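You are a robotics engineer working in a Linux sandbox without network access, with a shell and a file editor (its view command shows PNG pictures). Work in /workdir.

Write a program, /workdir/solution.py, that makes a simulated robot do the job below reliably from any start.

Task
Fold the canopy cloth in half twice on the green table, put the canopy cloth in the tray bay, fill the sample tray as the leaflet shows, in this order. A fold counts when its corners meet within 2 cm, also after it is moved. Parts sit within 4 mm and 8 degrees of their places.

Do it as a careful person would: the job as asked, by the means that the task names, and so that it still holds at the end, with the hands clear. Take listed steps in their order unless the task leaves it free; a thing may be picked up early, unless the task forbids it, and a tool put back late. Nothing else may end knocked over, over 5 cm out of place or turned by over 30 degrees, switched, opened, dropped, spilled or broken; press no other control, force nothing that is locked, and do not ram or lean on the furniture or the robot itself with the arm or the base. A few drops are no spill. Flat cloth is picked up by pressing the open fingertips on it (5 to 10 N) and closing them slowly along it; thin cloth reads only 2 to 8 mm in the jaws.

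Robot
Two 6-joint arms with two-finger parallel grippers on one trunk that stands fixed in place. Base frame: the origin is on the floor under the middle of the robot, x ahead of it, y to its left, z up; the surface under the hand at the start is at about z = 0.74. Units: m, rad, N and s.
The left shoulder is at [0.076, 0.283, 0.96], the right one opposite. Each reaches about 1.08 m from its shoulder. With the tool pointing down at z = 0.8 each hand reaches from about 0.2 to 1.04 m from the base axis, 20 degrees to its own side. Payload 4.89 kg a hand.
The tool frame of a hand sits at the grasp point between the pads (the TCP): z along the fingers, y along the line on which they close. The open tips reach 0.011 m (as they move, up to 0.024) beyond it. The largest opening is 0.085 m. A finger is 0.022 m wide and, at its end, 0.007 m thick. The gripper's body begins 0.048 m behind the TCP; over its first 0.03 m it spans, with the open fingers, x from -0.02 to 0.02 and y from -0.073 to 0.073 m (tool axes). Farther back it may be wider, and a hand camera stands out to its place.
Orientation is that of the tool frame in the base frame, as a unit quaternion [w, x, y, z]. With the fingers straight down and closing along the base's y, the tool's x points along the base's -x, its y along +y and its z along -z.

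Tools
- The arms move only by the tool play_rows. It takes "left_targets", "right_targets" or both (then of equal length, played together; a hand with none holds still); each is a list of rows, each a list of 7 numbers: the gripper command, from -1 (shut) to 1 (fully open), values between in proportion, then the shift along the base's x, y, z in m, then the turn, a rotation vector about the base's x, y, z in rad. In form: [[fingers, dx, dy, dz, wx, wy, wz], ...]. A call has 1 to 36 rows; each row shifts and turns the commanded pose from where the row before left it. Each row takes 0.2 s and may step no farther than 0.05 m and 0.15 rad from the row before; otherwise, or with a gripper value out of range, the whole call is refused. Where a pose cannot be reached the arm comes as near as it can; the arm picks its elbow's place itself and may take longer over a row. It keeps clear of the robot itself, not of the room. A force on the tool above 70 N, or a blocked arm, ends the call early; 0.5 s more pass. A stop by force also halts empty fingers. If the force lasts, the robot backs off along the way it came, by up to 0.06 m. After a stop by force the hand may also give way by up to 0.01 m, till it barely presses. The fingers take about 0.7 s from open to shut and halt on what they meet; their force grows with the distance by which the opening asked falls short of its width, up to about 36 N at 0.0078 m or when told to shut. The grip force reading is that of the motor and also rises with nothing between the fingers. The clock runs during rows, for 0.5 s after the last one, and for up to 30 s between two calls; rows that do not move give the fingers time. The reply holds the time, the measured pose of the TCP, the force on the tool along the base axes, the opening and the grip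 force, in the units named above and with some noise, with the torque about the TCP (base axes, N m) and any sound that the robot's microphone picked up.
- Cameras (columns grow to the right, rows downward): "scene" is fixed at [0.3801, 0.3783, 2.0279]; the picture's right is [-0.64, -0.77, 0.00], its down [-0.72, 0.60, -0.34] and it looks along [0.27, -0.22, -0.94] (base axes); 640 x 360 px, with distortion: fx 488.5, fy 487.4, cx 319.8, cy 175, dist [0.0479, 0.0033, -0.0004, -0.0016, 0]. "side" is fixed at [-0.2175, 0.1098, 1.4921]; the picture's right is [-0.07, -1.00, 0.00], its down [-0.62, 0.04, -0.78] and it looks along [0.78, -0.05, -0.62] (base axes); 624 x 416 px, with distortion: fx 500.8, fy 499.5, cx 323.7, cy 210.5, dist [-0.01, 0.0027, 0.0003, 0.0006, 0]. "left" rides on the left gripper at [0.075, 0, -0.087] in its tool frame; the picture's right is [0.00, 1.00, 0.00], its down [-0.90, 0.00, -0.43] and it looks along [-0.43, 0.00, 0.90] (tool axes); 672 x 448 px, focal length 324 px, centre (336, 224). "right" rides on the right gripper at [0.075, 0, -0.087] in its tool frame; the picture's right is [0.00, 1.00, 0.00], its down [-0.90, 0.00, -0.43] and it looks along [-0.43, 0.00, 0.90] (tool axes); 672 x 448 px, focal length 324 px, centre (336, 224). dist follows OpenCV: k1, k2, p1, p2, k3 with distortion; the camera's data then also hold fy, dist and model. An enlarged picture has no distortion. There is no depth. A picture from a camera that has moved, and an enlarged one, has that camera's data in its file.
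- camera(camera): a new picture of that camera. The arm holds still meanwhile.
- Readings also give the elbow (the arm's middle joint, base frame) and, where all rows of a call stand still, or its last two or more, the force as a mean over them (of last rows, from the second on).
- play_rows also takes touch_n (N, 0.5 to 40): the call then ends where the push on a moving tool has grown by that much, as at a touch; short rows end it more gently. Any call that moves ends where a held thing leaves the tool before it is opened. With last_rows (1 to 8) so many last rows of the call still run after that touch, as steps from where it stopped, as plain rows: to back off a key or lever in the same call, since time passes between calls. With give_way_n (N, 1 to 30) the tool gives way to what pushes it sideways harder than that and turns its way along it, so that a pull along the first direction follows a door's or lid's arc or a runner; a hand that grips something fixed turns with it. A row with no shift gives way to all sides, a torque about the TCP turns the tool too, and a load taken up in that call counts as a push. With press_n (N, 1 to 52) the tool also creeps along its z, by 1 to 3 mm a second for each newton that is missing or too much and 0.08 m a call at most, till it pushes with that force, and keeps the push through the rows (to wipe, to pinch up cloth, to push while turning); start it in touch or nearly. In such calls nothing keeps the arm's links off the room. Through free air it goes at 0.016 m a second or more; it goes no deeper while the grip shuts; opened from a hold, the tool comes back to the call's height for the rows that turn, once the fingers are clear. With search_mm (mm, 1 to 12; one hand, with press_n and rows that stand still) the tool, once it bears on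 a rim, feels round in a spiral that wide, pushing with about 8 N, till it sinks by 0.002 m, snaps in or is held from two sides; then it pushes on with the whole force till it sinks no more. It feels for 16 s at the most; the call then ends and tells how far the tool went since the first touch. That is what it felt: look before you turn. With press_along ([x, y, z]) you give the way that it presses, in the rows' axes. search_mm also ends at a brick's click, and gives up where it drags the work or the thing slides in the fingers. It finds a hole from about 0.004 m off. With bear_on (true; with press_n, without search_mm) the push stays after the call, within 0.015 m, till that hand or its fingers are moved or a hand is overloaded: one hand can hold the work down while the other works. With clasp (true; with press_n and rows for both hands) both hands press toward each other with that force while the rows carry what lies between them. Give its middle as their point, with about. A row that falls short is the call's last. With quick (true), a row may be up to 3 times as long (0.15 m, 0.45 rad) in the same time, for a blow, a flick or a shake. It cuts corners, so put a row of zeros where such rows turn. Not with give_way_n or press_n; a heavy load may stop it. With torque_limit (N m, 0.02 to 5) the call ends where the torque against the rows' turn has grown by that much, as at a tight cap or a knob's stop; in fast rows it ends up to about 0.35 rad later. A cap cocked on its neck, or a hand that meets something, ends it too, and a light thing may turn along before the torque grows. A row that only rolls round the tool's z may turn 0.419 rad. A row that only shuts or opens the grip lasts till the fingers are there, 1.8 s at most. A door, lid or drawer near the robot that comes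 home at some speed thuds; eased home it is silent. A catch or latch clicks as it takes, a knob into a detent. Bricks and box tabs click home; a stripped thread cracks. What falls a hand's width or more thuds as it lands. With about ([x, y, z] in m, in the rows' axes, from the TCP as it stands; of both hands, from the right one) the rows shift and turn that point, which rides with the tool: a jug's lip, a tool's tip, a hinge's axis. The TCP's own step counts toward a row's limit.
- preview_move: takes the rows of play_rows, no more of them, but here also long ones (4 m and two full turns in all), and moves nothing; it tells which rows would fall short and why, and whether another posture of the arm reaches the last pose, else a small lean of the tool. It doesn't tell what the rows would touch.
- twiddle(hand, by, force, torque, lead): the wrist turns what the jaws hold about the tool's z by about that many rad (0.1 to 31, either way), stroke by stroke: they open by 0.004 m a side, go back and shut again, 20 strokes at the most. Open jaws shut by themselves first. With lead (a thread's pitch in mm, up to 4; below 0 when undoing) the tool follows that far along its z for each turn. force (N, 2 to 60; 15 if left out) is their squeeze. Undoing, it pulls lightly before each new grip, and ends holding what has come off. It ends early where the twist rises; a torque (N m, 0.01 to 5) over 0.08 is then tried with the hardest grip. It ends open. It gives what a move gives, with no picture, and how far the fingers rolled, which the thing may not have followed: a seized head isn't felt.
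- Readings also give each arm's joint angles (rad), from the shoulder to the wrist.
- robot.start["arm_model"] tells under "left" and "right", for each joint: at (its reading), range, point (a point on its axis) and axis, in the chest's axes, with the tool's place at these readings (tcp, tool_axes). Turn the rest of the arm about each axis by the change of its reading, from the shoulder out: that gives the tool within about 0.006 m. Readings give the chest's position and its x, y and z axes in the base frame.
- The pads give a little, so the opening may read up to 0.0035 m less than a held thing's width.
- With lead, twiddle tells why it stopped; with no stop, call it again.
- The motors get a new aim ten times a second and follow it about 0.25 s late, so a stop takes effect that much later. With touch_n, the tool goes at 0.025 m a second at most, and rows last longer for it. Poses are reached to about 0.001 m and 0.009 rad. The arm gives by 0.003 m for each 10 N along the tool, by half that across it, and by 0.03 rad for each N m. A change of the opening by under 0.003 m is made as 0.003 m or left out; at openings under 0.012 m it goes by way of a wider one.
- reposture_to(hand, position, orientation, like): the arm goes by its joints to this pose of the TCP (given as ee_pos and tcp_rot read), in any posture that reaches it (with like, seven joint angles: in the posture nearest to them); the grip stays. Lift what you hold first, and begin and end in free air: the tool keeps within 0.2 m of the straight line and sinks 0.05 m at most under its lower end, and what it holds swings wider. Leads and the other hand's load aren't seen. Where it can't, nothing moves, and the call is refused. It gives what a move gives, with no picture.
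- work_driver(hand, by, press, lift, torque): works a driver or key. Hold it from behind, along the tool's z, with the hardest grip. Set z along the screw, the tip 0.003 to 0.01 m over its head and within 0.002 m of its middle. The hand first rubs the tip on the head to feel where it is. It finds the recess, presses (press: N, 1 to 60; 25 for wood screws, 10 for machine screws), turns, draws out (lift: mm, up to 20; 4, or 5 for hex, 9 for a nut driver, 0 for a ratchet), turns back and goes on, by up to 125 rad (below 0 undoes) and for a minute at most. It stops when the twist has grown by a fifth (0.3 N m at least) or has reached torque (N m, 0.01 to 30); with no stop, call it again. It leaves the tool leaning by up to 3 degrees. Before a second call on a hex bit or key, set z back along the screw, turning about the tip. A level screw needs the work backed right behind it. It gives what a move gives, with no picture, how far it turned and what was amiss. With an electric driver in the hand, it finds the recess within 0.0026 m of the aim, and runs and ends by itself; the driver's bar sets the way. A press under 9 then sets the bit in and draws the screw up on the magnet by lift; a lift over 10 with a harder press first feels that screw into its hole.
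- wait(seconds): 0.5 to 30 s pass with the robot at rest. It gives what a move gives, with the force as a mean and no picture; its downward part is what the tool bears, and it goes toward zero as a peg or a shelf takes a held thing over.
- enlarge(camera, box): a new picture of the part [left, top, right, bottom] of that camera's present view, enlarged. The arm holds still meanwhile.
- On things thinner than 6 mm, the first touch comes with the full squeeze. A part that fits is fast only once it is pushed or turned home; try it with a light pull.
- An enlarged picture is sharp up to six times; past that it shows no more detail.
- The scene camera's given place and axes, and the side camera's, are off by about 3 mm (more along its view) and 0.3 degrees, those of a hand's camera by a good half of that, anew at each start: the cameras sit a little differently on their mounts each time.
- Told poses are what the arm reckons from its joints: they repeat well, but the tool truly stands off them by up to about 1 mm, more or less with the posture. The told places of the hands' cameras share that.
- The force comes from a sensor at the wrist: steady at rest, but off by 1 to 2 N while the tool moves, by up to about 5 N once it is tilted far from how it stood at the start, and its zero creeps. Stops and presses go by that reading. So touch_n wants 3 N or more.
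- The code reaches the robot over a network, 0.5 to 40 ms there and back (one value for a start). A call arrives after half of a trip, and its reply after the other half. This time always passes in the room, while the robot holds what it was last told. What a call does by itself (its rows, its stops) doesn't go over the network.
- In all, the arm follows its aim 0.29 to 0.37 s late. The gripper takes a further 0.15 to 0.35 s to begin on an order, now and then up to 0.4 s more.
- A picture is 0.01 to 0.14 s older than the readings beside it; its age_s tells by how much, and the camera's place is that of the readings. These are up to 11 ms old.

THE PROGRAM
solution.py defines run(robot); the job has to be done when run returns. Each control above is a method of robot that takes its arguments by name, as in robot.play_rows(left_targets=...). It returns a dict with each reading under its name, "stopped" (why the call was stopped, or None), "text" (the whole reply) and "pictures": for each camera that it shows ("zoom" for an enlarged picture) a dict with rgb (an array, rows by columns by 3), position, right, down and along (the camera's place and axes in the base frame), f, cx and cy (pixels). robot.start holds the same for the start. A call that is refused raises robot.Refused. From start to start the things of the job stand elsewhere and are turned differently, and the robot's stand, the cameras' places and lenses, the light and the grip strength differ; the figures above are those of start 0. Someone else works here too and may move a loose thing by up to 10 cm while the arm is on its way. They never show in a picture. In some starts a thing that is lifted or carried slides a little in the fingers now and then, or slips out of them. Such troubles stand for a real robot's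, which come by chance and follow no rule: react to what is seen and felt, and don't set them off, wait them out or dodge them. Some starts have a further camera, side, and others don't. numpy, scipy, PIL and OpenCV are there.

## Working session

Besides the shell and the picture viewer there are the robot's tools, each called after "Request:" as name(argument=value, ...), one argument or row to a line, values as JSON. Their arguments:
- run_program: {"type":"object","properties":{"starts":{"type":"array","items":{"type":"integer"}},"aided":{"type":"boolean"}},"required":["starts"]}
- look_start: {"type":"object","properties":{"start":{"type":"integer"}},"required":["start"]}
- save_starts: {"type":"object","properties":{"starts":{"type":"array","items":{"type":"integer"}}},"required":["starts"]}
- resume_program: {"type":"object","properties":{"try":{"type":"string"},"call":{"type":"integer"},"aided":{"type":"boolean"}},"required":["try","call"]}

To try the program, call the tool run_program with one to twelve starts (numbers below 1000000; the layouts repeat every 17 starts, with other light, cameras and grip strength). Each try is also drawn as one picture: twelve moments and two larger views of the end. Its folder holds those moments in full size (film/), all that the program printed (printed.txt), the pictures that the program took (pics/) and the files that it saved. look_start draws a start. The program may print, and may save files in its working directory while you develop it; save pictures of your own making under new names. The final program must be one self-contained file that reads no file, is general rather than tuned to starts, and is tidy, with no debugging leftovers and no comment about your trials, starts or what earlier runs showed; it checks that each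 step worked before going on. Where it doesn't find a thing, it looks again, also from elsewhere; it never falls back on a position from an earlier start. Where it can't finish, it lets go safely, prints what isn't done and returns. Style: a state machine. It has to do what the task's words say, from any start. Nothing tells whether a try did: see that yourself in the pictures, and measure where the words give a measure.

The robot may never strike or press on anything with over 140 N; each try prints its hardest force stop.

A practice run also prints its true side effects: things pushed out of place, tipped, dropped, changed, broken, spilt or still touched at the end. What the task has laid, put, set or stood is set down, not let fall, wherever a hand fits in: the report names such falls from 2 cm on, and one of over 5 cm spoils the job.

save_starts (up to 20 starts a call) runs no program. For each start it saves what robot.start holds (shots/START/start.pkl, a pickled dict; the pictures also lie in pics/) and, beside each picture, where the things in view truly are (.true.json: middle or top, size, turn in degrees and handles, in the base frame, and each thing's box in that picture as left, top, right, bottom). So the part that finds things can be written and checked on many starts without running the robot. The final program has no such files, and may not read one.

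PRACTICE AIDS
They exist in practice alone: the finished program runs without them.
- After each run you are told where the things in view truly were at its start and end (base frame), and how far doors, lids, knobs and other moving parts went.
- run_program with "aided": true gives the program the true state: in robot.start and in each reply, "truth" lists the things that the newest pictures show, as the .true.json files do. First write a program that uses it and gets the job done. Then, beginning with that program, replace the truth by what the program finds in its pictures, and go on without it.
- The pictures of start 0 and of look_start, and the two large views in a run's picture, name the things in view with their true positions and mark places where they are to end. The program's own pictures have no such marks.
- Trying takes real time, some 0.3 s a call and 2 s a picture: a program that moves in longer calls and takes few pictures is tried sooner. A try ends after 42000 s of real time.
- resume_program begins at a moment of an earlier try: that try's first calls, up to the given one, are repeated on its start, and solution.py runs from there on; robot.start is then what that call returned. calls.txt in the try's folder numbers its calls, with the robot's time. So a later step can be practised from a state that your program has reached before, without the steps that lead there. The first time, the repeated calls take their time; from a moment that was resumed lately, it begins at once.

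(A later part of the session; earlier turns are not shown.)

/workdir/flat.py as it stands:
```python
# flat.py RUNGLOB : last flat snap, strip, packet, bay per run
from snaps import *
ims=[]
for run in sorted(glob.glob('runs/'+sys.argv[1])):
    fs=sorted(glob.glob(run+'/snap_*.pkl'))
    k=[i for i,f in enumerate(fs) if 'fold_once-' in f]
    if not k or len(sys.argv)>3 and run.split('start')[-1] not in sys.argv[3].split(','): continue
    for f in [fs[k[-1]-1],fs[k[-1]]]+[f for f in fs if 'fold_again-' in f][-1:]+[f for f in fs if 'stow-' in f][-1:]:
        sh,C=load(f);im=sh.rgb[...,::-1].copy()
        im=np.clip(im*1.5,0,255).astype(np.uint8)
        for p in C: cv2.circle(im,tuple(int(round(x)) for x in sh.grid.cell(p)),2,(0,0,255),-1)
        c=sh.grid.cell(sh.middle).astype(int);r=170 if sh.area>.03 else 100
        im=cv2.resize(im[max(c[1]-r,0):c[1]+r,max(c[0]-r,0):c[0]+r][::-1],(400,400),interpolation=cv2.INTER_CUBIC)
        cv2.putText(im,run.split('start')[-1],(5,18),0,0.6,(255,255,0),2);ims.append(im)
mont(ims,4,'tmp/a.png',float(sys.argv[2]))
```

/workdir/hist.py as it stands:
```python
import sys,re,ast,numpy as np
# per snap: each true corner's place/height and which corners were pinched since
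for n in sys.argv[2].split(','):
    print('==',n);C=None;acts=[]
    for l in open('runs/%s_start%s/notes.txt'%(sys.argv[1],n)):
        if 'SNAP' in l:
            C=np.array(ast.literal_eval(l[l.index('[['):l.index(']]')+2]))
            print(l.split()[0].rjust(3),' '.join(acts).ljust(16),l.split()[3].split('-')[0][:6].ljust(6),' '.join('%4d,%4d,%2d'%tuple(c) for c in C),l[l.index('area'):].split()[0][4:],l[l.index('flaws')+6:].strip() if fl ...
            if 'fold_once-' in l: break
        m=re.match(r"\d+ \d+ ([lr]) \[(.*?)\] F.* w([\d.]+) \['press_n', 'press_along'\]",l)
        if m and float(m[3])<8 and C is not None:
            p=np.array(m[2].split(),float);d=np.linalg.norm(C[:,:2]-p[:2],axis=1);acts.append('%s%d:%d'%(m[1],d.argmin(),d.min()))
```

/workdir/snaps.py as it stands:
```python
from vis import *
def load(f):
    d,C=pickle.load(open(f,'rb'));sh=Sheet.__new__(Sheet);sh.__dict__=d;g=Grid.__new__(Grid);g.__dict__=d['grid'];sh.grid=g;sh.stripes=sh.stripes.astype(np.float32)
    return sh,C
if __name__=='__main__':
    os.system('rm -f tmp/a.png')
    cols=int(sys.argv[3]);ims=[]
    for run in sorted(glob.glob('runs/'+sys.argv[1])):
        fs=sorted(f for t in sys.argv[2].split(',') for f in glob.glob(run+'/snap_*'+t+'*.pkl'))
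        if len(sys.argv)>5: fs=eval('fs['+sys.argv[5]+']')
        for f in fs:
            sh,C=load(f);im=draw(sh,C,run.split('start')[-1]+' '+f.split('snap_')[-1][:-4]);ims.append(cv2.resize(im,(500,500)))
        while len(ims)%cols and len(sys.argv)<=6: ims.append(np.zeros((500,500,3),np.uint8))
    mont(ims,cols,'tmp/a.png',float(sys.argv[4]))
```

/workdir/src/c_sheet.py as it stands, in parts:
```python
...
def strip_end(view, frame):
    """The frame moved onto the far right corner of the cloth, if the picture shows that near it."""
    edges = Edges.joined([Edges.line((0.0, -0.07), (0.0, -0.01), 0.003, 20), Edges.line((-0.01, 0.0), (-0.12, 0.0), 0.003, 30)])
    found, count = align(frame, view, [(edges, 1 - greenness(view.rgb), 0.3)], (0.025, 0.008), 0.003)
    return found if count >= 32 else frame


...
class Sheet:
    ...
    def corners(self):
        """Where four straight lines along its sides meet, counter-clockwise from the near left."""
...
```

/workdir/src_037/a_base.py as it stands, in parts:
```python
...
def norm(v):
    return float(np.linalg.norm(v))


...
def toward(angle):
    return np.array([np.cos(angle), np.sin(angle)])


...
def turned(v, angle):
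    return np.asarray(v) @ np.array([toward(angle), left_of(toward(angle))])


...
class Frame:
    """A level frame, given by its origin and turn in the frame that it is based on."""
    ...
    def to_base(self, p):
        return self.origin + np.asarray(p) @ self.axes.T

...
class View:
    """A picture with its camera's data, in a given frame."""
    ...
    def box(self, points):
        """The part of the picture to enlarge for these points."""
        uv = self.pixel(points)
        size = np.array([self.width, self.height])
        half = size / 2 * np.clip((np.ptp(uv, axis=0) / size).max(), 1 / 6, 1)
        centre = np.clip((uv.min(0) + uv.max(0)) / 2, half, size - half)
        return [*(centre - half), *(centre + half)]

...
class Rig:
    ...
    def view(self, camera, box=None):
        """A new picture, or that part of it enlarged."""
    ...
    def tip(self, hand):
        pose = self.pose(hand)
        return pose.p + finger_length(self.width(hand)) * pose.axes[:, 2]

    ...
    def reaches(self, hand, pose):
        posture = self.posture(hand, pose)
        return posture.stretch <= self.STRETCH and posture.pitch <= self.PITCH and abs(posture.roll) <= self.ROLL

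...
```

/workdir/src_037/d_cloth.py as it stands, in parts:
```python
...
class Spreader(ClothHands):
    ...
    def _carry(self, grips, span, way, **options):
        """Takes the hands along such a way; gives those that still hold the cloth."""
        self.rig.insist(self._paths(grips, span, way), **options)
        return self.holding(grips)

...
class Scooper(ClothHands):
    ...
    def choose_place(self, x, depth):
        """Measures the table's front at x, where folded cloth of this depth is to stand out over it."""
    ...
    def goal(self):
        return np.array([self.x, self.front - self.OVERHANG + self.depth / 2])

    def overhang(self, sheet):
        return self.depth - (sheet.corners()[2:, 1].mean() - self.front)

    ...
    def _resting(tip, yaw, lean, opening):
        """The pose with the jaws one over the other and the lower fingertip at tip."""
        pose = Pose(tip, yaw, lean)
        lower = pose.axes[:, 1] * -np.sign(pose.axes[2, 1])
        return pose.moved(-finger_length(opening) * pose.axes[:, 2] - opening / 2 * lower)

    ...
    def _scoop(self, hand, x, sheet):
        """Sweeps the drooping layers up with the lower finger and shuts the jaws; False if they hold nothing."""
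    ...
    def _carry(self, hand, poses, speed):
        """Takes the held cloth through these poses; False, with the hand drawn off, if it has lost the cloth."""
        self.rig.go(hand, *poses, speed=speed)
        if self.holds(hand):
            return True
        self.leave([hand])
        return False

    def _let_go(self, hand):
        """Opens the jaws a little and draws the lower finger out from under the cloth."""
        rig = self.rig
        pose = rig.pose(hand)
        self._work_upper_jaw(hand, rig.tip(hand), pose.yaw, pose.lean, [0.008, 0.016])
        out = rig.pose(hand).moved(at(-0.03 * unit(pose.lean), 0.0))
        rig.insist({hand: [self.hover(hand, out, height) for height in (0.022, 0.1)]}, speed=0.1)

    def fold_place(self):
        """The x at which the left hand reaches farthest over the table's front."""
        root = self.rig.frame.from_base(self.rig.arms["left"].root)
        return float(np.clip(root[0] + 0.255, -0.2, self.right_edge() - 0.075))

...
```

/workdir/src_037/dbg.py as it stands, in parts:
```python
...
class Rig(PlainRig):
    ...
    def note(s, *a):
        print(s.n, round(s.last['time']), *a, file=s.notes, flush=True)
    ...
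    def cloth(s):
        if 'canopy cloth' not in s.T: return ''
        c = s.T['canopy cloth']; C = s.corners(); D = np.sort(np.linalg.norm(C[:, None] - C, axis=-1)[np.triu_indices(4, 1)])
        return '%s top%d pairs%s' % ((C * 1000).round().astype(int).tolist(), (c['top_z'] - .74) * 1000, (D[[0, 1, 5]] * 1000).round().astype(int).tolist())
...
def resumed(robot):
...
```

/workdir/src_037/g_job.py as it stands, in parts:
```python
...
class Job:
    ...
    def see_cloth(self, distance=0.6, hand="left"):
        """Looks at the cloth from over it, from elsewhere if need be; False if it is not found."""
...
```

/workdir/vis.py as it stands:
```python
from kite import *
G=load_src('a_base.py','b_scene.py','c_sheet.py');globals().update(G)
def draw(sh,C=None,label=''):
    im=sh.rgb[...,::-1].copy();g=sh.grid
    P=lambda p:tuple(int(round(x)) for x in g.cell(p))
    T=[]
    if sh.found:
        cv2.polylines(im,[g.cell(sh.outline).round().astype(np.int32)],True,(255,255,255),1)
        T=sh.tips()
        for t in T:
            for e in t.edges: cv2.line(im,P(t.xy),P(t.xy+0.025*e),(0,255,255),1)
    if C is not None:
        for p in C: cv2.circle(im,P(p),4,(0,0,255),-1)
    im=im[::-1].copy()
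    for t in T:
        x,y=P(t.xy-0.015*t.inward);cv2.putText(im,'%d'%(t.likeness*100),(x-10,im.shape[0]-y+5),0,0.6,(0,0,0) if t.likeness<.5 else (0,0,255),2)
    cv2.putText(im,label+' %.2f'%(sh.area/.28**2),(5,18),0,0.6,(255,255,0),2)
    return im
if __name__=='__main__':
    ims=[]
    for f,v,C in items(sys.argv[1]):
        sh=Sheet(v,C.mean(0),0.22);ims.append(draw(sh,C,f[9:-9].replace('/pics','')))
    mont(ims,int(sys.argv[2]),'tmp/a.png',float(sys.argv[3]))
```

```bash
cd /workdir && python3 flat.py '037*' 1 311,313,315,316 && python3 hist.py 037 312,318 | cut -c1-150
```

```text
== 312
 23                  calibr -169,-246,15  -93,-177, 1  -42, -73, 1 -121, -74, 1 0.29 
 29                  spread  -89, -49,11  -16,-113, 0   84,-187, 1   77, -95, 1 0.30 
 35                  spread -141,-197,11  -57,-139, 0   59, -48, 1  -54,  -8, 1 0.34 
 54 l0:61 r3:48      spread -202, -65,22 -249,-215, 1   14,-291, 4   56, -28, 2 0.75 
 60                  spread -125,-263,18   26,-302, 2   99,-142, 9  -61, -13, 3 0.54 
 66                  spread    8,-213,17   86, -78, 2  -39,  30, 9 -209, -78, 3 0.53 
 87 l3:50 r1:44      spread -139,-288, 1   13,-115, 1 -172,-210, 1 -355,-122, 1 0.58 
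 93                  spread -176, -39, 1 -138,-280, 1 -102, -73, 1   32,  26, 1 0.51 
 99                  spread -136, -37, 1 -147,-279, 1  -67, -86, 1   87, -21, 1 0.53 
112 l3:52            spread -216,-265,26 -127,-315, 4 -196,-245, 8 -212, -25, 1 0.38 
118                  spread   14,-167,26   84,-111, 7   -1,-145, 5 -220, -82, 1 0.39 
137 l3:53 r1:52      spread -138,-256, 1   37,-112, 1 -127,-215, 1 -316, -81, 1 0.51 
143                  spread -149, -24, 1 -182,-253, 1 -128, -64, 1  100, -49, 1 0.51 
165 l2:34 r3:46      spread -218, -25, 4 -209,-272, 9   58,-303, 1   56, -19, 5 0.94 [19. 21.  7.  6.]
215                  smooth -236, -39, 1 -234,-284, 1   30,-320, 1   38, -38, 4 0.93 [18. 20.  8.  8.]
237 l0:46 r3:43      spread -229, -24, 1 -194,-291, 1   38,-314, 1   47, -28, 3 0.93 [18. 21.  9.  5.]
287                  smooth -232, -26, 1 -193,-289, 1   37,-309, 1   44, -24, 3 0.93 [18. 20.  8.  6.]
309 l0:47 r3:43      spread -230, -27, 1 -190,-292, 1   45,-309, 1   45, -21, 3 0.94 [16. 19. 10.  7.]
359                  smooth -231, -28, 1 -186,-289, 1   45,-304, 1   44, -18, 2 0.94 [18. 20.  9.  4.]
381 l0:47 r3:44      spread -223, -30, 1 -190,-291, 1   40,-317, 1   59, -31, 2 0.94 [17. 20.  5. 10.]
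431                  smooth -238, -17, 1 -193,-281, 1   34,-301, 1   42, -15, 2 0.93 [20. 21.  7. 12.]
453 l0:48 r3:45      spread -234, -38, 1 -191,-294, 1   41,-312, 1   44, -27, 2 0.91 [20. 23. 14. 13.]
507                  smooth -235, -32, 1 -190,-290, 1   40,-309, 1   43, -23, 2 0.93 [18. 23. 10. 13.]
== 318
 23                  calibr -238,-169,13 -138,-144, 1  -13, -65, 1 -127, -82,25 0.31 
 29                  spread   89, -66,13  -14, -63, 1 -169, -66, 1  -38,-133, 2 0.35 
 48 l2:62 r0:50      spread   24, -57,12 -153,-245, 1 -270,-126,13 -123,-191, 2 0.42 
 54                  spread  -61,-299,11 -169, -69, 1  -20,  -7,12 -120,-104, 3 0.41 
 60                  spread -153, -33,11   94,-106, 1   54,-233,12   36,-115, 3 0.39 
 79 l0:53 r3:23      spread -223, -55, 7   41, -12, 1   32,-283, 6  -38,-139, 2 0.59 
 85                  spread -198,-228, 6 -179, -39, 1   95, -45, 6  -58,-100, 7 0.50 
107 l1:46 r2:44      spread -190,-292, 1 -223, -24, 1   57, -28, 1   42,-307, 1 0.97 [31. 11.  7.  6.]
129 l1:45 r2:44      spread -185,-296, 2 -223, -28, 1   56, -27, 1   49,-307, 1 0.97 [31. 11.  6.  4.]
151 l1:46 r2:43      spread -186,-296, 2 -223, -27, 1   56, -28, 1   48,-308, 1 0.97 [31. 10.  6.  4.]
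173 l1:45 r2:45      spread -185,-296, 2 -223, -27, 1   56, -28, 1   49,-306, 1 0.97 [31. 11.  6.  5.]
195 l1:46 r2:43      spread -184,-295, 2 -223, -28, 1   56, -27, 2   50,-306, 1 0.97 [31. 12.  6.  4.]
217 l1:46 r2:44      spread -178,-291, 2 -208, -23, 1   65, -25, 3   54,-300, 1 0.94 [35. 12. 10.  5.]
239 l1:50 r2:43      spread -186,-294, 2 -227, -25, 1   46, -22, 8   48,-302, 1 0.97 [30.  8. 10.  4.]
261 l1:48 r2:45      spread -184,-295, 2 -226, -26, 1   51, -26, 7   50,-305, 1 0.97 [32. 10.  8.  1.]
283 l1:48 r2:43      spread -185,-293, 2 -225, -25, 1   53, -25, 7   50,-304, 1 0.97 [30.  7.  7.  4.]
305 l1:47 r2:43      spread -187,-294, 2 -223, -25, 1   58, -28, 7   47,-308, 1 0.98 [30.  9.  1.  3.]
327 l1:46 r2:45      spread -185,-295, 2 -223, -27, 1   55, -27, 5   50,-302, 1 0.96 [32.  8.  5.  3.]
349 l1:46 r2:44      spread -182,-294, 2 -224, -27, 1   52, -25, 4   53,-302, 1 0.96 [32. 10.  9.  2.]
371 l1:46 r2:44      spread -180,-292, 2 -222, -27, 2   55, -22, 4   53,-305, 1 0.97 [30. 11.  9.  6.]
393 l1:47 r2:46      spread -192,-291, 2 -223, -24, 2   56, -28, 6   42,-309, 1 0.97 [31. 10.  4.  5.]
```

View /workdir/tmp/a.png

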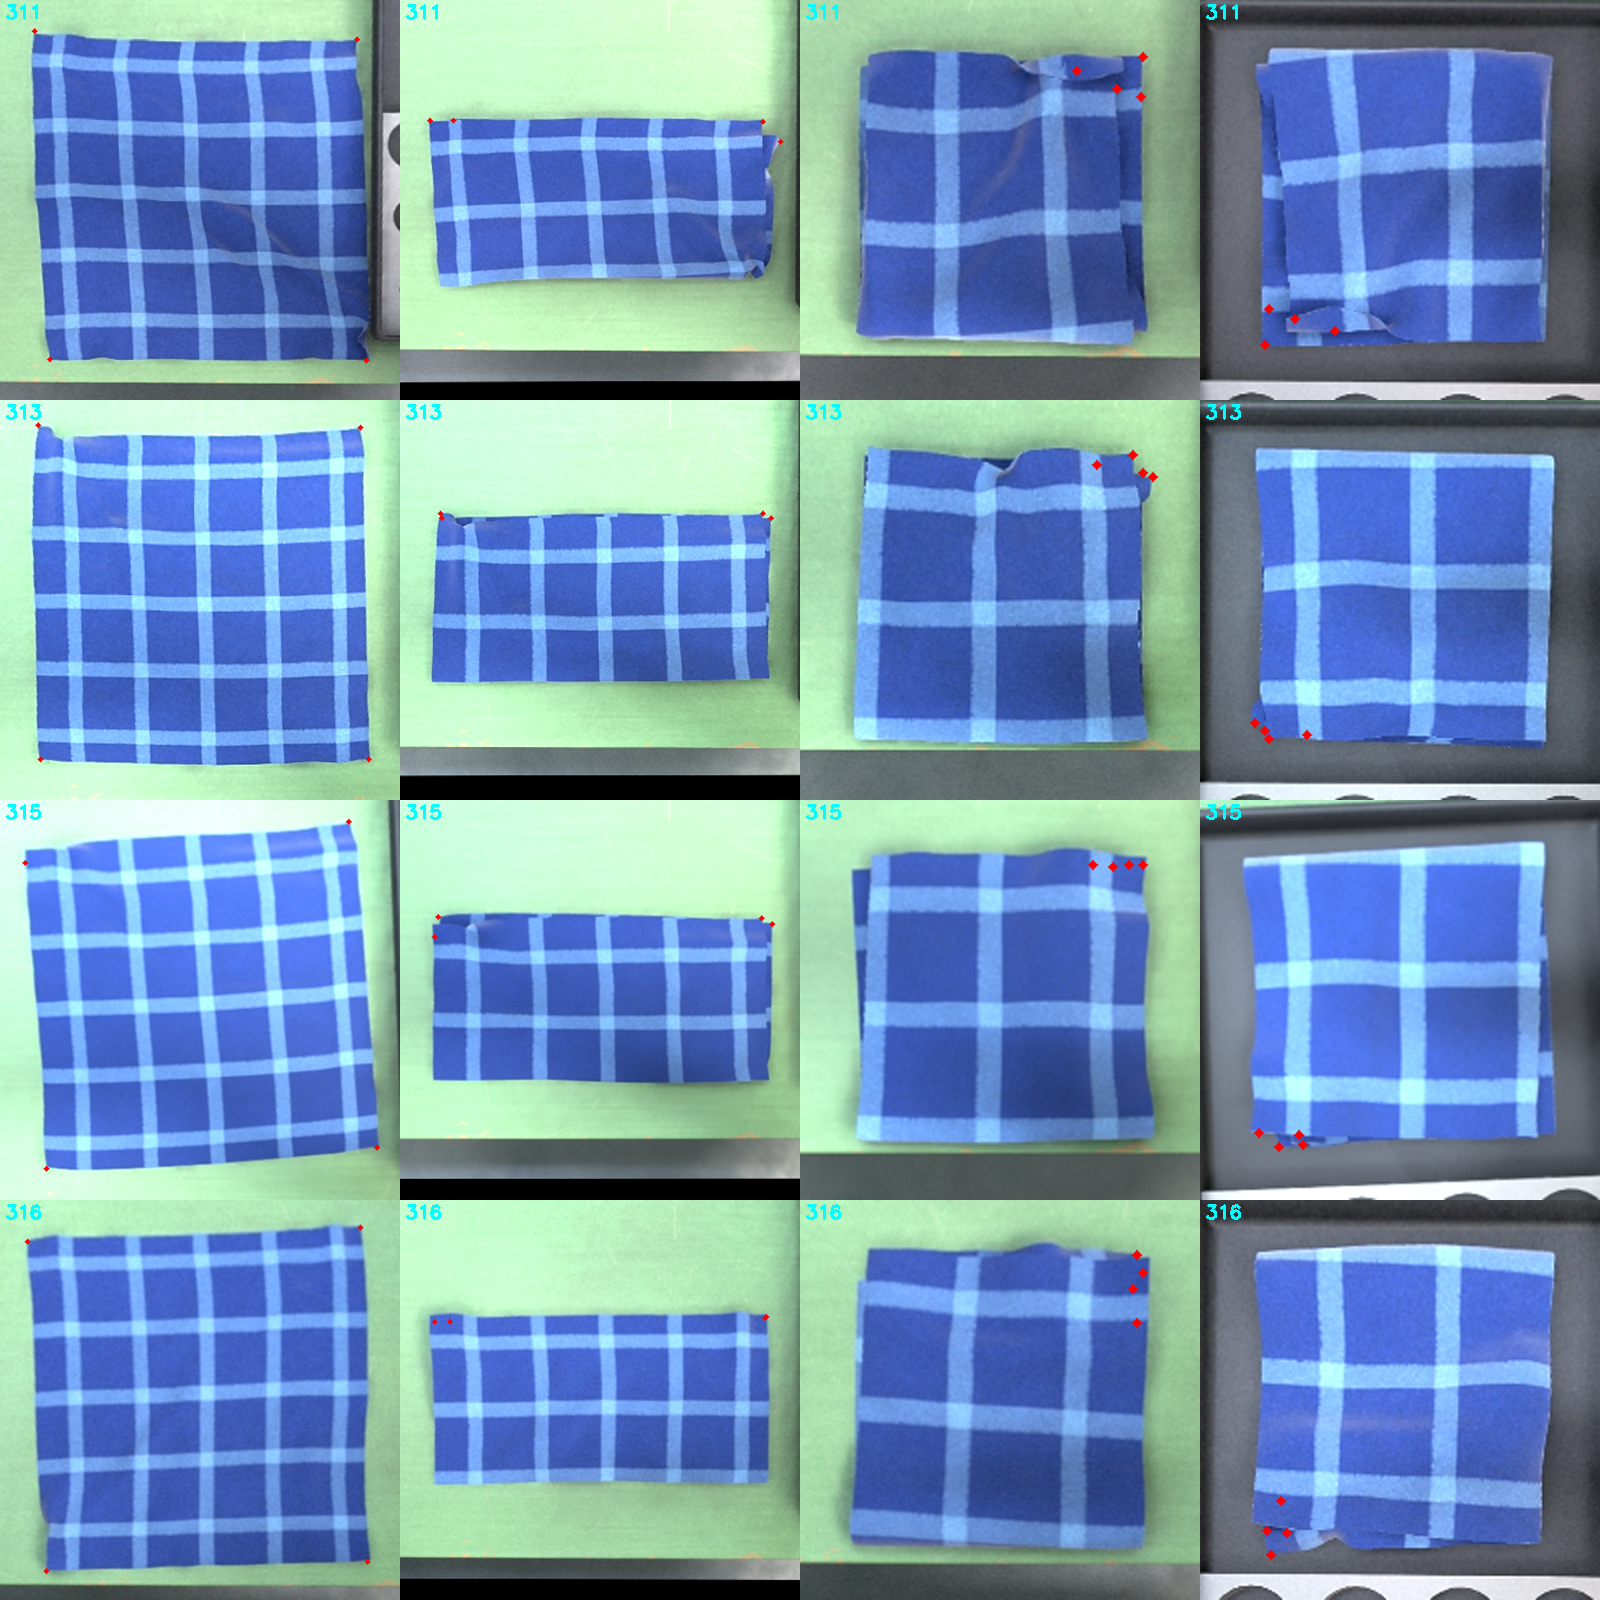

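```bash
cd /workdir && for n in 313 322 315 314; do echo == $n; grep -n "STATE" runs/037_start$n/notes.txt | awk '{print $1,$2,$4}' | cut -d: -f2 | tr '\n' ';' | cut -c1-1200; echo; done; tail -3 runs/037_start313/calls.txt; grep -n "" runs/037_start313/calls.txt | sed -n 134,142p | cut -c1-150
```

```text
== 313
0 0 find_work_place;1 1 find_tray;4 4 calibrate;21 30 inspect_flat;24 36 spread;40 73 inspect_flat;43 80 spread;47 92 inspect_flat;49 95 spread;67 139 inspect_flat;70 146 smooth;110 217 inspect_flat;112 222 fold_once;127 253 inspect_strip;132 263 bring_to_edge;136 276 inspect_edge;138 278 fold_again;158 307 inspect_packet;162 313 bring_to_edge;166 327 inspect_edge;168 331 stow;185 362 inspect_bay;

== 322
0 0 find_work_place;1 1 find_tray;4 4 calibrate;21 29 inspect_flat;24 35 spread;28 46 inspect_flat;30 49 spread;34 62 inspect_flat;36 65 spread;47 90 inspect_flat;49 93 spread;53 104 inspect_flat;55 109 spread;73 152 inspect_flat;76 158 spread;80 172 inspect_flat;82 175 spread;93 196 inspect_flat;96 203 spread;114 246 inspect_flat;117 253 spread;121 265 inspect_flat;123 269 spread;141 312 inspect_flat;144 319 spread;148 330 inspect_flat;150 334 spread;154 343 inspect_flat;156 346 spread;167 370 inspect_flat;169 374 spread;173 385 inspect_flat;175 388 spread;193 430 inspect_flat;196 437 spread;200 449 inspect_flat;202 452 spread;220 493 inspect_flat;223 500 smooth;271 580 inspect_flat;273 583 fold_once;288 612 inspect_strip;293 621 bring_to_edge;297 634 inspect_edge;299 637 fold_again;319 664 inspect_packet;323 670 bring_to_edge;327 683 inspect_edge;329 688 stow;346 718 inspect_bay;

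== 315
0 0 find_work_place;1 2 find_tray;4 4 calibrate;21 30 inspect_flat;24 36 spread;42 78 inspect_flat;45 84 spread;49 97 inspect_flat;51 100 spread;69 144 inspect_flat;72 151 smooth;120 234 inspect_flat;122 238 fold_once;137 267 inspect_strip;142 276 bring_to_edge;146 289 inspect_edge;148 292 fold_again;168 320 inspect_packet;172 326 bring_to_edge;176 339 inspect_edge;178 344 stow;195 374 inspect_bay;

== 314
0 0 find_work_place;1 1 find_tray;4 4 calibrate;21 29 inspect_flat;24 36 spread;40 75 inspect_flat;43 81 spread;47 94 inspect_flat;49 98 spread;53 108 inspect_flat;55 110 spread;66 137 inspect_flat;68 144 spread;72 155 inspect_flat;74 158 spread;90 195 inspect_flat;93 202 spread;97 217 inspect_flat;99 220 spread;117 264 inspect_flat;120 270 spread;124 282 inspect_flat;126 285 spread;142 320 inspect_flat;145 327 spread;149 340 inspect_flat;151 342 spread;169 385 inspect_flat;172 391 smooth;220 480 inspect_flat;222 485 fold_once;237 521 inspect_strip;242 530 bring_to_edge;246 543 inspect_edge;248 546 fold_again;268 575 inspect_packet;272 580 bring_to_edge;276 594 inspect_edge;278 599 stow;295 629 inspect_bay;

185 362.4 s camera
186 367.1 s play_rows
187 367.2 s enlarge
134:134 268.5 s play_rows
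135:135 273.8 s play_rows
136:136 275.6 s play_rows
137:137 278.1 s play_rows
138:138 278.1 s enlarge
139:139 282.8 s play_rows
140:140 282.8 s camera
141:141 284.7 s play_rows
142:142 286.4 s play_rows
```

```bash
cd /workdir && cat > src/x_exp.py <<'EOF'
def peek(rig, tag, p=(0.02, -0.25), r=0.14):
    v = View(rig.robot.start['pictures']['scene'], rig.frame) if 'scene' in rig.robot.start.get('pictures', {}) else rig.view('scene')
    pts = np.array([[p[0] + a, p[1] + b, z] for a in (-r, r) for b in (-r, r) for z in (0, 0.05)])
    rig.view('scene', v.box(pts)); h = 'left'
    C = rig.corners(); tip = rig.tip(h); o = np.argsort(np.linalg.norm(C - tip, axis=1))
    rig.note('PEEK', tag, 'tip', (tip * 1000).round(), 'rel', ((C - tip) * 1000).round().astype(int).tolist(), rig.cloth())
VAR = {
 'J':  [(83, 109, .2, 0), (50, 87, .2, 0), (28, 55, .25, 0), (13, 28, .35, 0), (4, 15, .6, 0)],
 'JC': [(83, 109, .2, 4), (50, 87, .2, 10), (28, 55, .25, 15), (13, 28, .35, 10), (4, 15, .6, 3)],
 'C':  [(83, 109, .35, 8), (48, 89, .7, 18), (22.5, 58, .9, 25), (13, 38, .9, 22)],
 'B':  [(83, 109, .35, 0), (48, 89, .7, 0), (22.5, 58, .9, 0), (13, 38, .9, 0)]}
def trial(J, names, to=None):
    s = J.scooper; rig, hand, sheet = J.rig, 'left', J.sheet; corners = sheet.corners()
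    x, held = corners[:2, 0].mean() + 0.003, s.overhang(sheet) - s.GAP
    if to: x = corners[1, 0] - to
    if not s._scoop(hand, x, sheet): return
    to_corner, radius = corners[1, 0] - x - 0.003, s.depth / 2 - held
    end = Frame([corners[2, 0], s.front + 0.008 + s.depth / 2, 0.0], 0.0)
    def over(back, z, lean, dx=0.0):
        return s._resting(end.to_base([dx - to_corner, -back, z]), s.YAW + end.yaw, turned([0.0, lean], end.yaw), 0.0)
    def arc(degrees, slack):
        angle = np.radians(degrees); back, z = (radius - slack) * toward(angle) + [s.depth / 2, 0.0]
        return over(back, z, np.clip(np.pi / 2 - angle - 0.3 * (degrees < 60), -most, 0.85))
    most = next((lean for lean in np.arange(0.9, 0.3, -0.05) if rig.reaches(hand, over(held, 0.011, -lean - 0.04))), 0.3)
    s._carry(hand, [arc(14, 0.0)], 0.08); s._carry(hand, [arc(k, 0.004) for k in (25, 45, 70, 90)], 0.1)
    for n, name in enumerate(names):
        end = strip_end(rig.view(hand), end); rig.note('END', end.origin, end.yaw); peek(rig, name + ' up')
        P = [over(held + .003 + b / 1000, z / 1000, -min(l, most), dx / 1000) for b, z, l, dx in VAR[name]] + [over(held + .003, 0.011, -most)]
        s._carry(hand, P[:3], 0.08); peek(rig, name + ' 55')
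        s._carry(hand, P[3:4], 0.05); peek(rig, name + ' 30')
        s._carry(hand, P[4:], 0.05); peek(rig, name + ' down')
        if n < len(names) - 1: s._carry(hand, [arc(k, 0.009) for k in (150, 130, 110)] + [arc(90, .004)], 0.08)
    s._let_go(hand); J.cloth_place = np.array([s.x, -0.26]); J.before = J.now = 'x'; J.hist = []; J.see_cloth(0.35); print(rig.cloth())
def prepare(robot):
    J = resumed(robot); J.before = J.now = 'x'; J.hist = []
    J.scooper.choose_place(J.scooper.fold_place(), 0.278); J.cloth_place = J.scooper.goal(); J.see_cloth(0.2 + 1.07 * J.scooper.depth)
    return J
def run(robot):
    trial(prepare(robot), ['J', 'JC', 'C', 'B'])
EOF
grep -n "sides" runs/037_start313/notes.txt | tail -5 | cut -c1-220; ./build.sh a_base.py b_scene.py c_sheet.py d_cloth.py e_parts.py f_fill.py g_job.py dbg.py x_exp.py
```

```text
135:130 261 SNAP fold_once-inspect_strip [[-189, -138, 1], [-188, -142, 1], [92, -142, 1], [84, -138, 2]] top10 pairs[4, 9, 281] area0.51 sides [285. 140. 282. 139.] flaws [86. 86. 88. 86.]
144:138 278 SNAP bring_to_edge-inspect_edge [[74, -78, 1], [68, -78, 1], [79, -348, -21], [83, -353, -1]] top10 pairs[6, 21, 276] area0.49 sides [142. 283. 139. 268.] flaws [89. 89. 87. 87.]
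167:160 312 SNAP fold_again-inspect_packet [[73, -201, 1], [68, -199, 1], [64, -190, 6], [46, -195, 3]] top16 pairs[5, 12, 28] area0.26 sides [144. 143. 137. 143.] flaws [85. 84. 91. 87.]
176:168 331 SNAP bring_to_edge-inspect_edge [[-75, -345, 0], [-71, -347, -4], [-67, -355, 3], [-48, -352, -1]] top14 pairs[6, 12, 28] area0.26 sides [138. 142. 145. 143.] flaws [90. 87. 86. 84.]
196:187 367 SNAP stow-inspect_bay [[144, -84, 7], [150, -88, 6], [152, -91, 11], [171, -89, 7]] top19 pairs[6, 7, 27] area0.26 sides [139. 144. 147. 143.] flaws [88. 85. 86. 82.]
```

Request:
resume_program(
  try="037_start313",
  call=138,
  aided=true,
)

```text
start 313: the program ran to its end; ended at 349 s after 68 calls; force stops 0; side effects: none; picture: runs/038_start313/film.png
truly, at the start (base frame, m): canopy cloth middle [0.867, 0.306, 0.755], its own corners [[0.902, 0.443, 0.752], [0.865, 0.335, 0.741], [0.891, 0.23, 0.741], [0.977, 0.305, 0.741]], 32% lying open; green table top [0.919, 0.156, 0.74], turned -135.0 degrees; tray bay top [0.742, 0.015, 0.745], turned -135.0 degrees; red sample handle middle [0.583, -0.14, 0.779], turned 33.0 degrees; black sample handle middle [0.636, -0.096, 0.779], turned -8.0 degrees; blue sample handle middle [0.667, -0.209, 0.779], turned 162.0 degrees; yellow sample handle middle [0.746, -0.257, 0.779], turned 125.0 degrees; black sample runner middle [0.532, -0.21, 0.762], turned 45.0 degrees; white sample runner middle [0.423, 0.084, 0.762], turned 35.0 degrees; brown sample knob middle [0.376, 0.043, 0.759], turned 165.0 degrees; pink sample knob middle [0.449, -0.109, 0.759], turned -178.0 degrees; brown sample ferrule middle [0.528, -0.104, 0.767], turned -115.0 degrees; gold sample ferrule middle [0.548, -0.023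, 0.767], turned 74.0 degrees; silver sample finial middle [0.387, -0.033, 0.755], turned 16.0 degrees; teal sample finial middle [0.505, 0.055, 0.755], turned -88.0 degrees; sample tray middle [0.677, 0.08, 0.752], turned -135.0 degrees
truly, at the end (base frame, m): canopy cloth middle [0.729, 0.338, 0.744], its own corners [[0.721, 0.245, 0.741], [0.724, 0.248, 0.741], [0.733, 0.244, 0.749], [0.736, 0.249, 0.742]], 25% lying open; green table top [0.919, 0.156, 0.74], turned -135.0 degrees; tray bay top [0.742, 0.015, 0.745], turned -135.0 degrees; red sample handle middle [0.583, -0.14, 0.779], turned 33.0 degrees; black sample handle middle [0.636, -0.096, 0.779], turned -8.0 degrees; blue sample handle middle [0.667, -0.209, 0.779], turned 162.0 degrees; yellow sample handle middle [0.746, -0.257, 0.779], turned 125.0 degrees; black sample runner middle [0.532, -0.21, 0.762], turned 45.0 degrees; white sample runner middle [0.423, 0.084, 0.762], turned 35.0 degrees; brown sample knob middle [0.376, 0.043, 0.759], turned 165.0 degrees; pink sample knob middle [0.449, -0.109, 0.759], turned -178.0 degrees; brown sample ferrule middle [0.528, -0.104, 0.767], turned -115.0 degrees; gold sample ferrule middle [0.548, -0.023, 0.767], turned 74.0 degrees; silver sample finial middle [0.387, -0.033, 0.755], turned 16.0 degrees; teal sample finial middle [0.505, 0.055, 0.755], turned -88.0 degrees; sample tray middle [0.677, 0.08, 0.752], turned -135.0 degrees
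[[77, -203, 1], [73, -203, 1], [69, -194, 9], [64, -195, 2]] top17 pairs[4, 9, 16]
```

```bash
cd /workdir && grep -E "PEEK|END" runs/038_start313/notes.txt | cut -c1-190; ls runs/038_start313/ | head -50; cat vw.py
```

```text
14 302 END [ 0.078 -0.199  0.   ] -0.06035540720427429
16 302 PEEK J up tip [  12. -334.  122.] rel [[66, 130, -121], [60, 130, -121], [56, 1, 14], [64, 12, 7]] [[78, -204, 1], [72, -204, 1], [69, -333, 136], [76, -322, 129]] top138 pairs[6, 15,
19 305 PEEK J 55 tip [  10. -240.   54.] rel [[67, 36, -53], [62, 37, -53], [57, 10, 13], [60, 20, 0]] [[78, -204, 1], [73, -203, 1], [67, -230, 67], [71, -219, 54]] top70 pairs[5, 17, 72]
22 307 PEEK J 30 tip [  12. -224.   29.] rel [[66, 21, -27], [61, 21, -28], [56, 12, 11], [58, 21, -2]] [[78, -204, 2], [73, -203, 1], [68, -212, 40], [70, -203, 27]] top48 pairs[5, 16, 40]
25 309 PEEK J down tip [  13. -212.   10.] rel [[66, 9, -8], [60, 9, -9], [57, 15, 10], [61, 15, -1]] [[78, -203, 2], [73, -203, 1], [70, -197, 20], [74, -197, 9]] top25 pairs[6, 10, 21]
27 312 END [ 0.078 -0.199  0.   ] -0.06598711593805495
29 312 PEEK JC up tip [   5. -333.  122.] rel [[73, 130, -121], [68, 130, -121], [57, 3, 16], [61, 16, 12]] [[78, -204, 1], [73, -203, 1], [62, -330, 138], [66, -317, 134]] top138 pairs[5, 1
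32 315 PEEK JC 55 tip [  26. -240.   55.] rel [[52, 37, -54], [47, 37, -54], [56, 8, 11], [52, 27, -11]] [[78, -204, 1], [73, -203, 1], [83, -233, 66], [78, -214, 44]] top71 pairs[5, 30, 72]
35 317 PEEK JC 30 tip [  21. -224.   28.] rel [[56, 21, -26], [52, 21, -27], [57, 6, 14], [47, 25, -12]] [[78, -204, 2], [73, -203, 1], [78, -218, 42], [68, -199, 16]] top46 pairs[5, 16, 44]
38 319 PEEK JC down tip [  13. -212.   11.] rel [[65, 10, -8], [60, 9, -10], [56, 16, 8], [57, 15, -4]] [[78, -202, 3], [73, -203, 1], [69, -197, 19], [70, -197, 7]] top26 pairs[5, 9, 19]
40 323 END [ 0.078 -0.198  0.   ] -0.06210713651718801
42 323 PEEK C up tip [   5. -332.  121.] rel [[73, 129, -120], [68, 130, -120], [55, 4, 17], [55, 22, 14]] [[78, -204, 1], [73, -203, 1], [59, -328, 138], [60, -310, 135]] top138 pairs[5, 18
45 326 PEEK C 55 tip [  36. -235.   59.] rel [[42, 31, -58], [37, 32, -58], [53, 19, -4], [38, 31, -26]] [[78, -204, 1], [73, -203, 1], [89, -216, 55], [74, -204, 33]] top70 pairs[5, 30, 58]
48 328 PEEK C 30 tip [  34. -226.   38.] rel [[43, 23, -37], [39, 23, -37], [53, 17, -3], [31, 28, -25]] [[77, -203, 1], [73, -203, 1], [87, -209, 35], [65, -198, 13]] top50 pairs[4, 15, 37]
51 330 PEEK C down tip [  12. -210.   10.] rel [[66, 8, -7], [61, 7, -9], [56, 14, 7], [56, 14, -4]] [[78, -202, 3], [73, -203, 1], [69, -196, 17], [68, -197, 6]] top25 pairs[5, 9, 18]
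53 334 END [ 0.078 -0.198  0.   ] -0.06274231237147053
55 334 PEEK B up tip [   5. -334.  122.] rel [[72, 131, -121], [68, 131, -121], [55, 8, 15], [53, 23, 14]] [[77, -203, 1], [73, -203, 1], [60, -326, 137], [59, -310, 136]] top138 pairs[4, 16
58 337 PEEK B 55 tip [  12. -233.   58.] rel [[65, 30, -57], [61, 30, -57], [51, 23, -2], [46, 33, -16]] [[77, -203, 1], [73, -203, 1], [62, -209, 56], [57, -200, 42]] top73 pairs[4, 17, 57]
61 338 PEEK B 30 tip [  11. -224.   38.] rel [[66, 21, -37], [62, 21, -37], [53, 21, -1], [46, 30, -18]] [[77, -203, 1], [73, -203, 1], [64, -203, 37], [57, -194, 20]] top53 pairs[4, 20, 38]
64 340 PEEK B down tip [  12. -211.   11.] rel [[65, 8, -9], [60, 8, -10], [56, 15, 6], [50, 16, -7]] [[77, -203, 2], [73, -203, 1], [69, -196, 17], [63, -194, 4]] top26 pairs[4, 13, 19]
calls.txt
end.txt
film
film.png
notes.txt
pics
printed.txt
snap_005_x-x.pkl
snap_068_x-x.pkl
solution.py
view_003_left.pkl
view_005_left.pkl
view_007_left.pkl
view_014_left.pkl
view_015_scene.pkl
view_016_scene.pkl
view_018_scene.pkl
view_019_scene.pkl
view_021_scene.pkl
view_022_scene.pkl
view_024_scene.pkl
view_025_scene.pkl
view_027_left.pkl
view_028_scene.pkl
view_029_scene.pkl
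view_031_scene.pkl
view_032_scene.pkl
view_034_scene.pkl
view_035_scene.pkl
view_037_scene.pkl
view_038_scene.pkl
view_040_left.pkl
view_041_scene.pkl
view_042_scene.pkl
view_044_scene.pkl
view_045_scene.pkl
view_047_scene.pkl
view_048_scene.pkl
view_050_scene.pkl
view_051_scene.pkl
view_053_left.pkl
view_054_scene.pkl
view_055_scene.pkl
view_057_scene.pkl
view_058_scene.pkl
view_060_scene.pkl
view_061_scene.pkl
view_063_scene.pkl
view_064_scene.pkl
view_068_left.pkl
# vw.py cols scale file... : crops of saved views around the cloth, truth corners numbered
from vis import *
def loadv(f):
    d,T,yaw,P=pickle.load(open(f,'rb'));v=View.__new__(View);v.__dict__=d;v.rgb=cv2.imdecode(d['rgb'],1);v.free=cv2.imdecode(d['free'],0);return v,T,P
if __name__=='__main__':
    ims=[]
    for f in sys.argv[3:]:
        v,T,P=loadv(f);im=v.rgb[...,::-1].copy()
        if 'canopy cloth' in T and 'own_corners' in T['canopy cloth']:
            for k,p in enumerate(v.pixel(T['canopy cloth']['own_corners'])):
                p=tuple(int(x) for x in p);cv2.circle(im,p,3,(0,0,255),1);cv2.putText(im,str(k),(p[0]+5,p[1]),0,0.5,(0,255,255),1)
        cv2.putText(im,f.split('runs/')[-1][:-4],(5,18),0,0.55,(255,255,0),1);ims.append(im)
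    mont(ims,int(sys.argv[1]),'tmp/a.png',float(sys.argv[2]))
```

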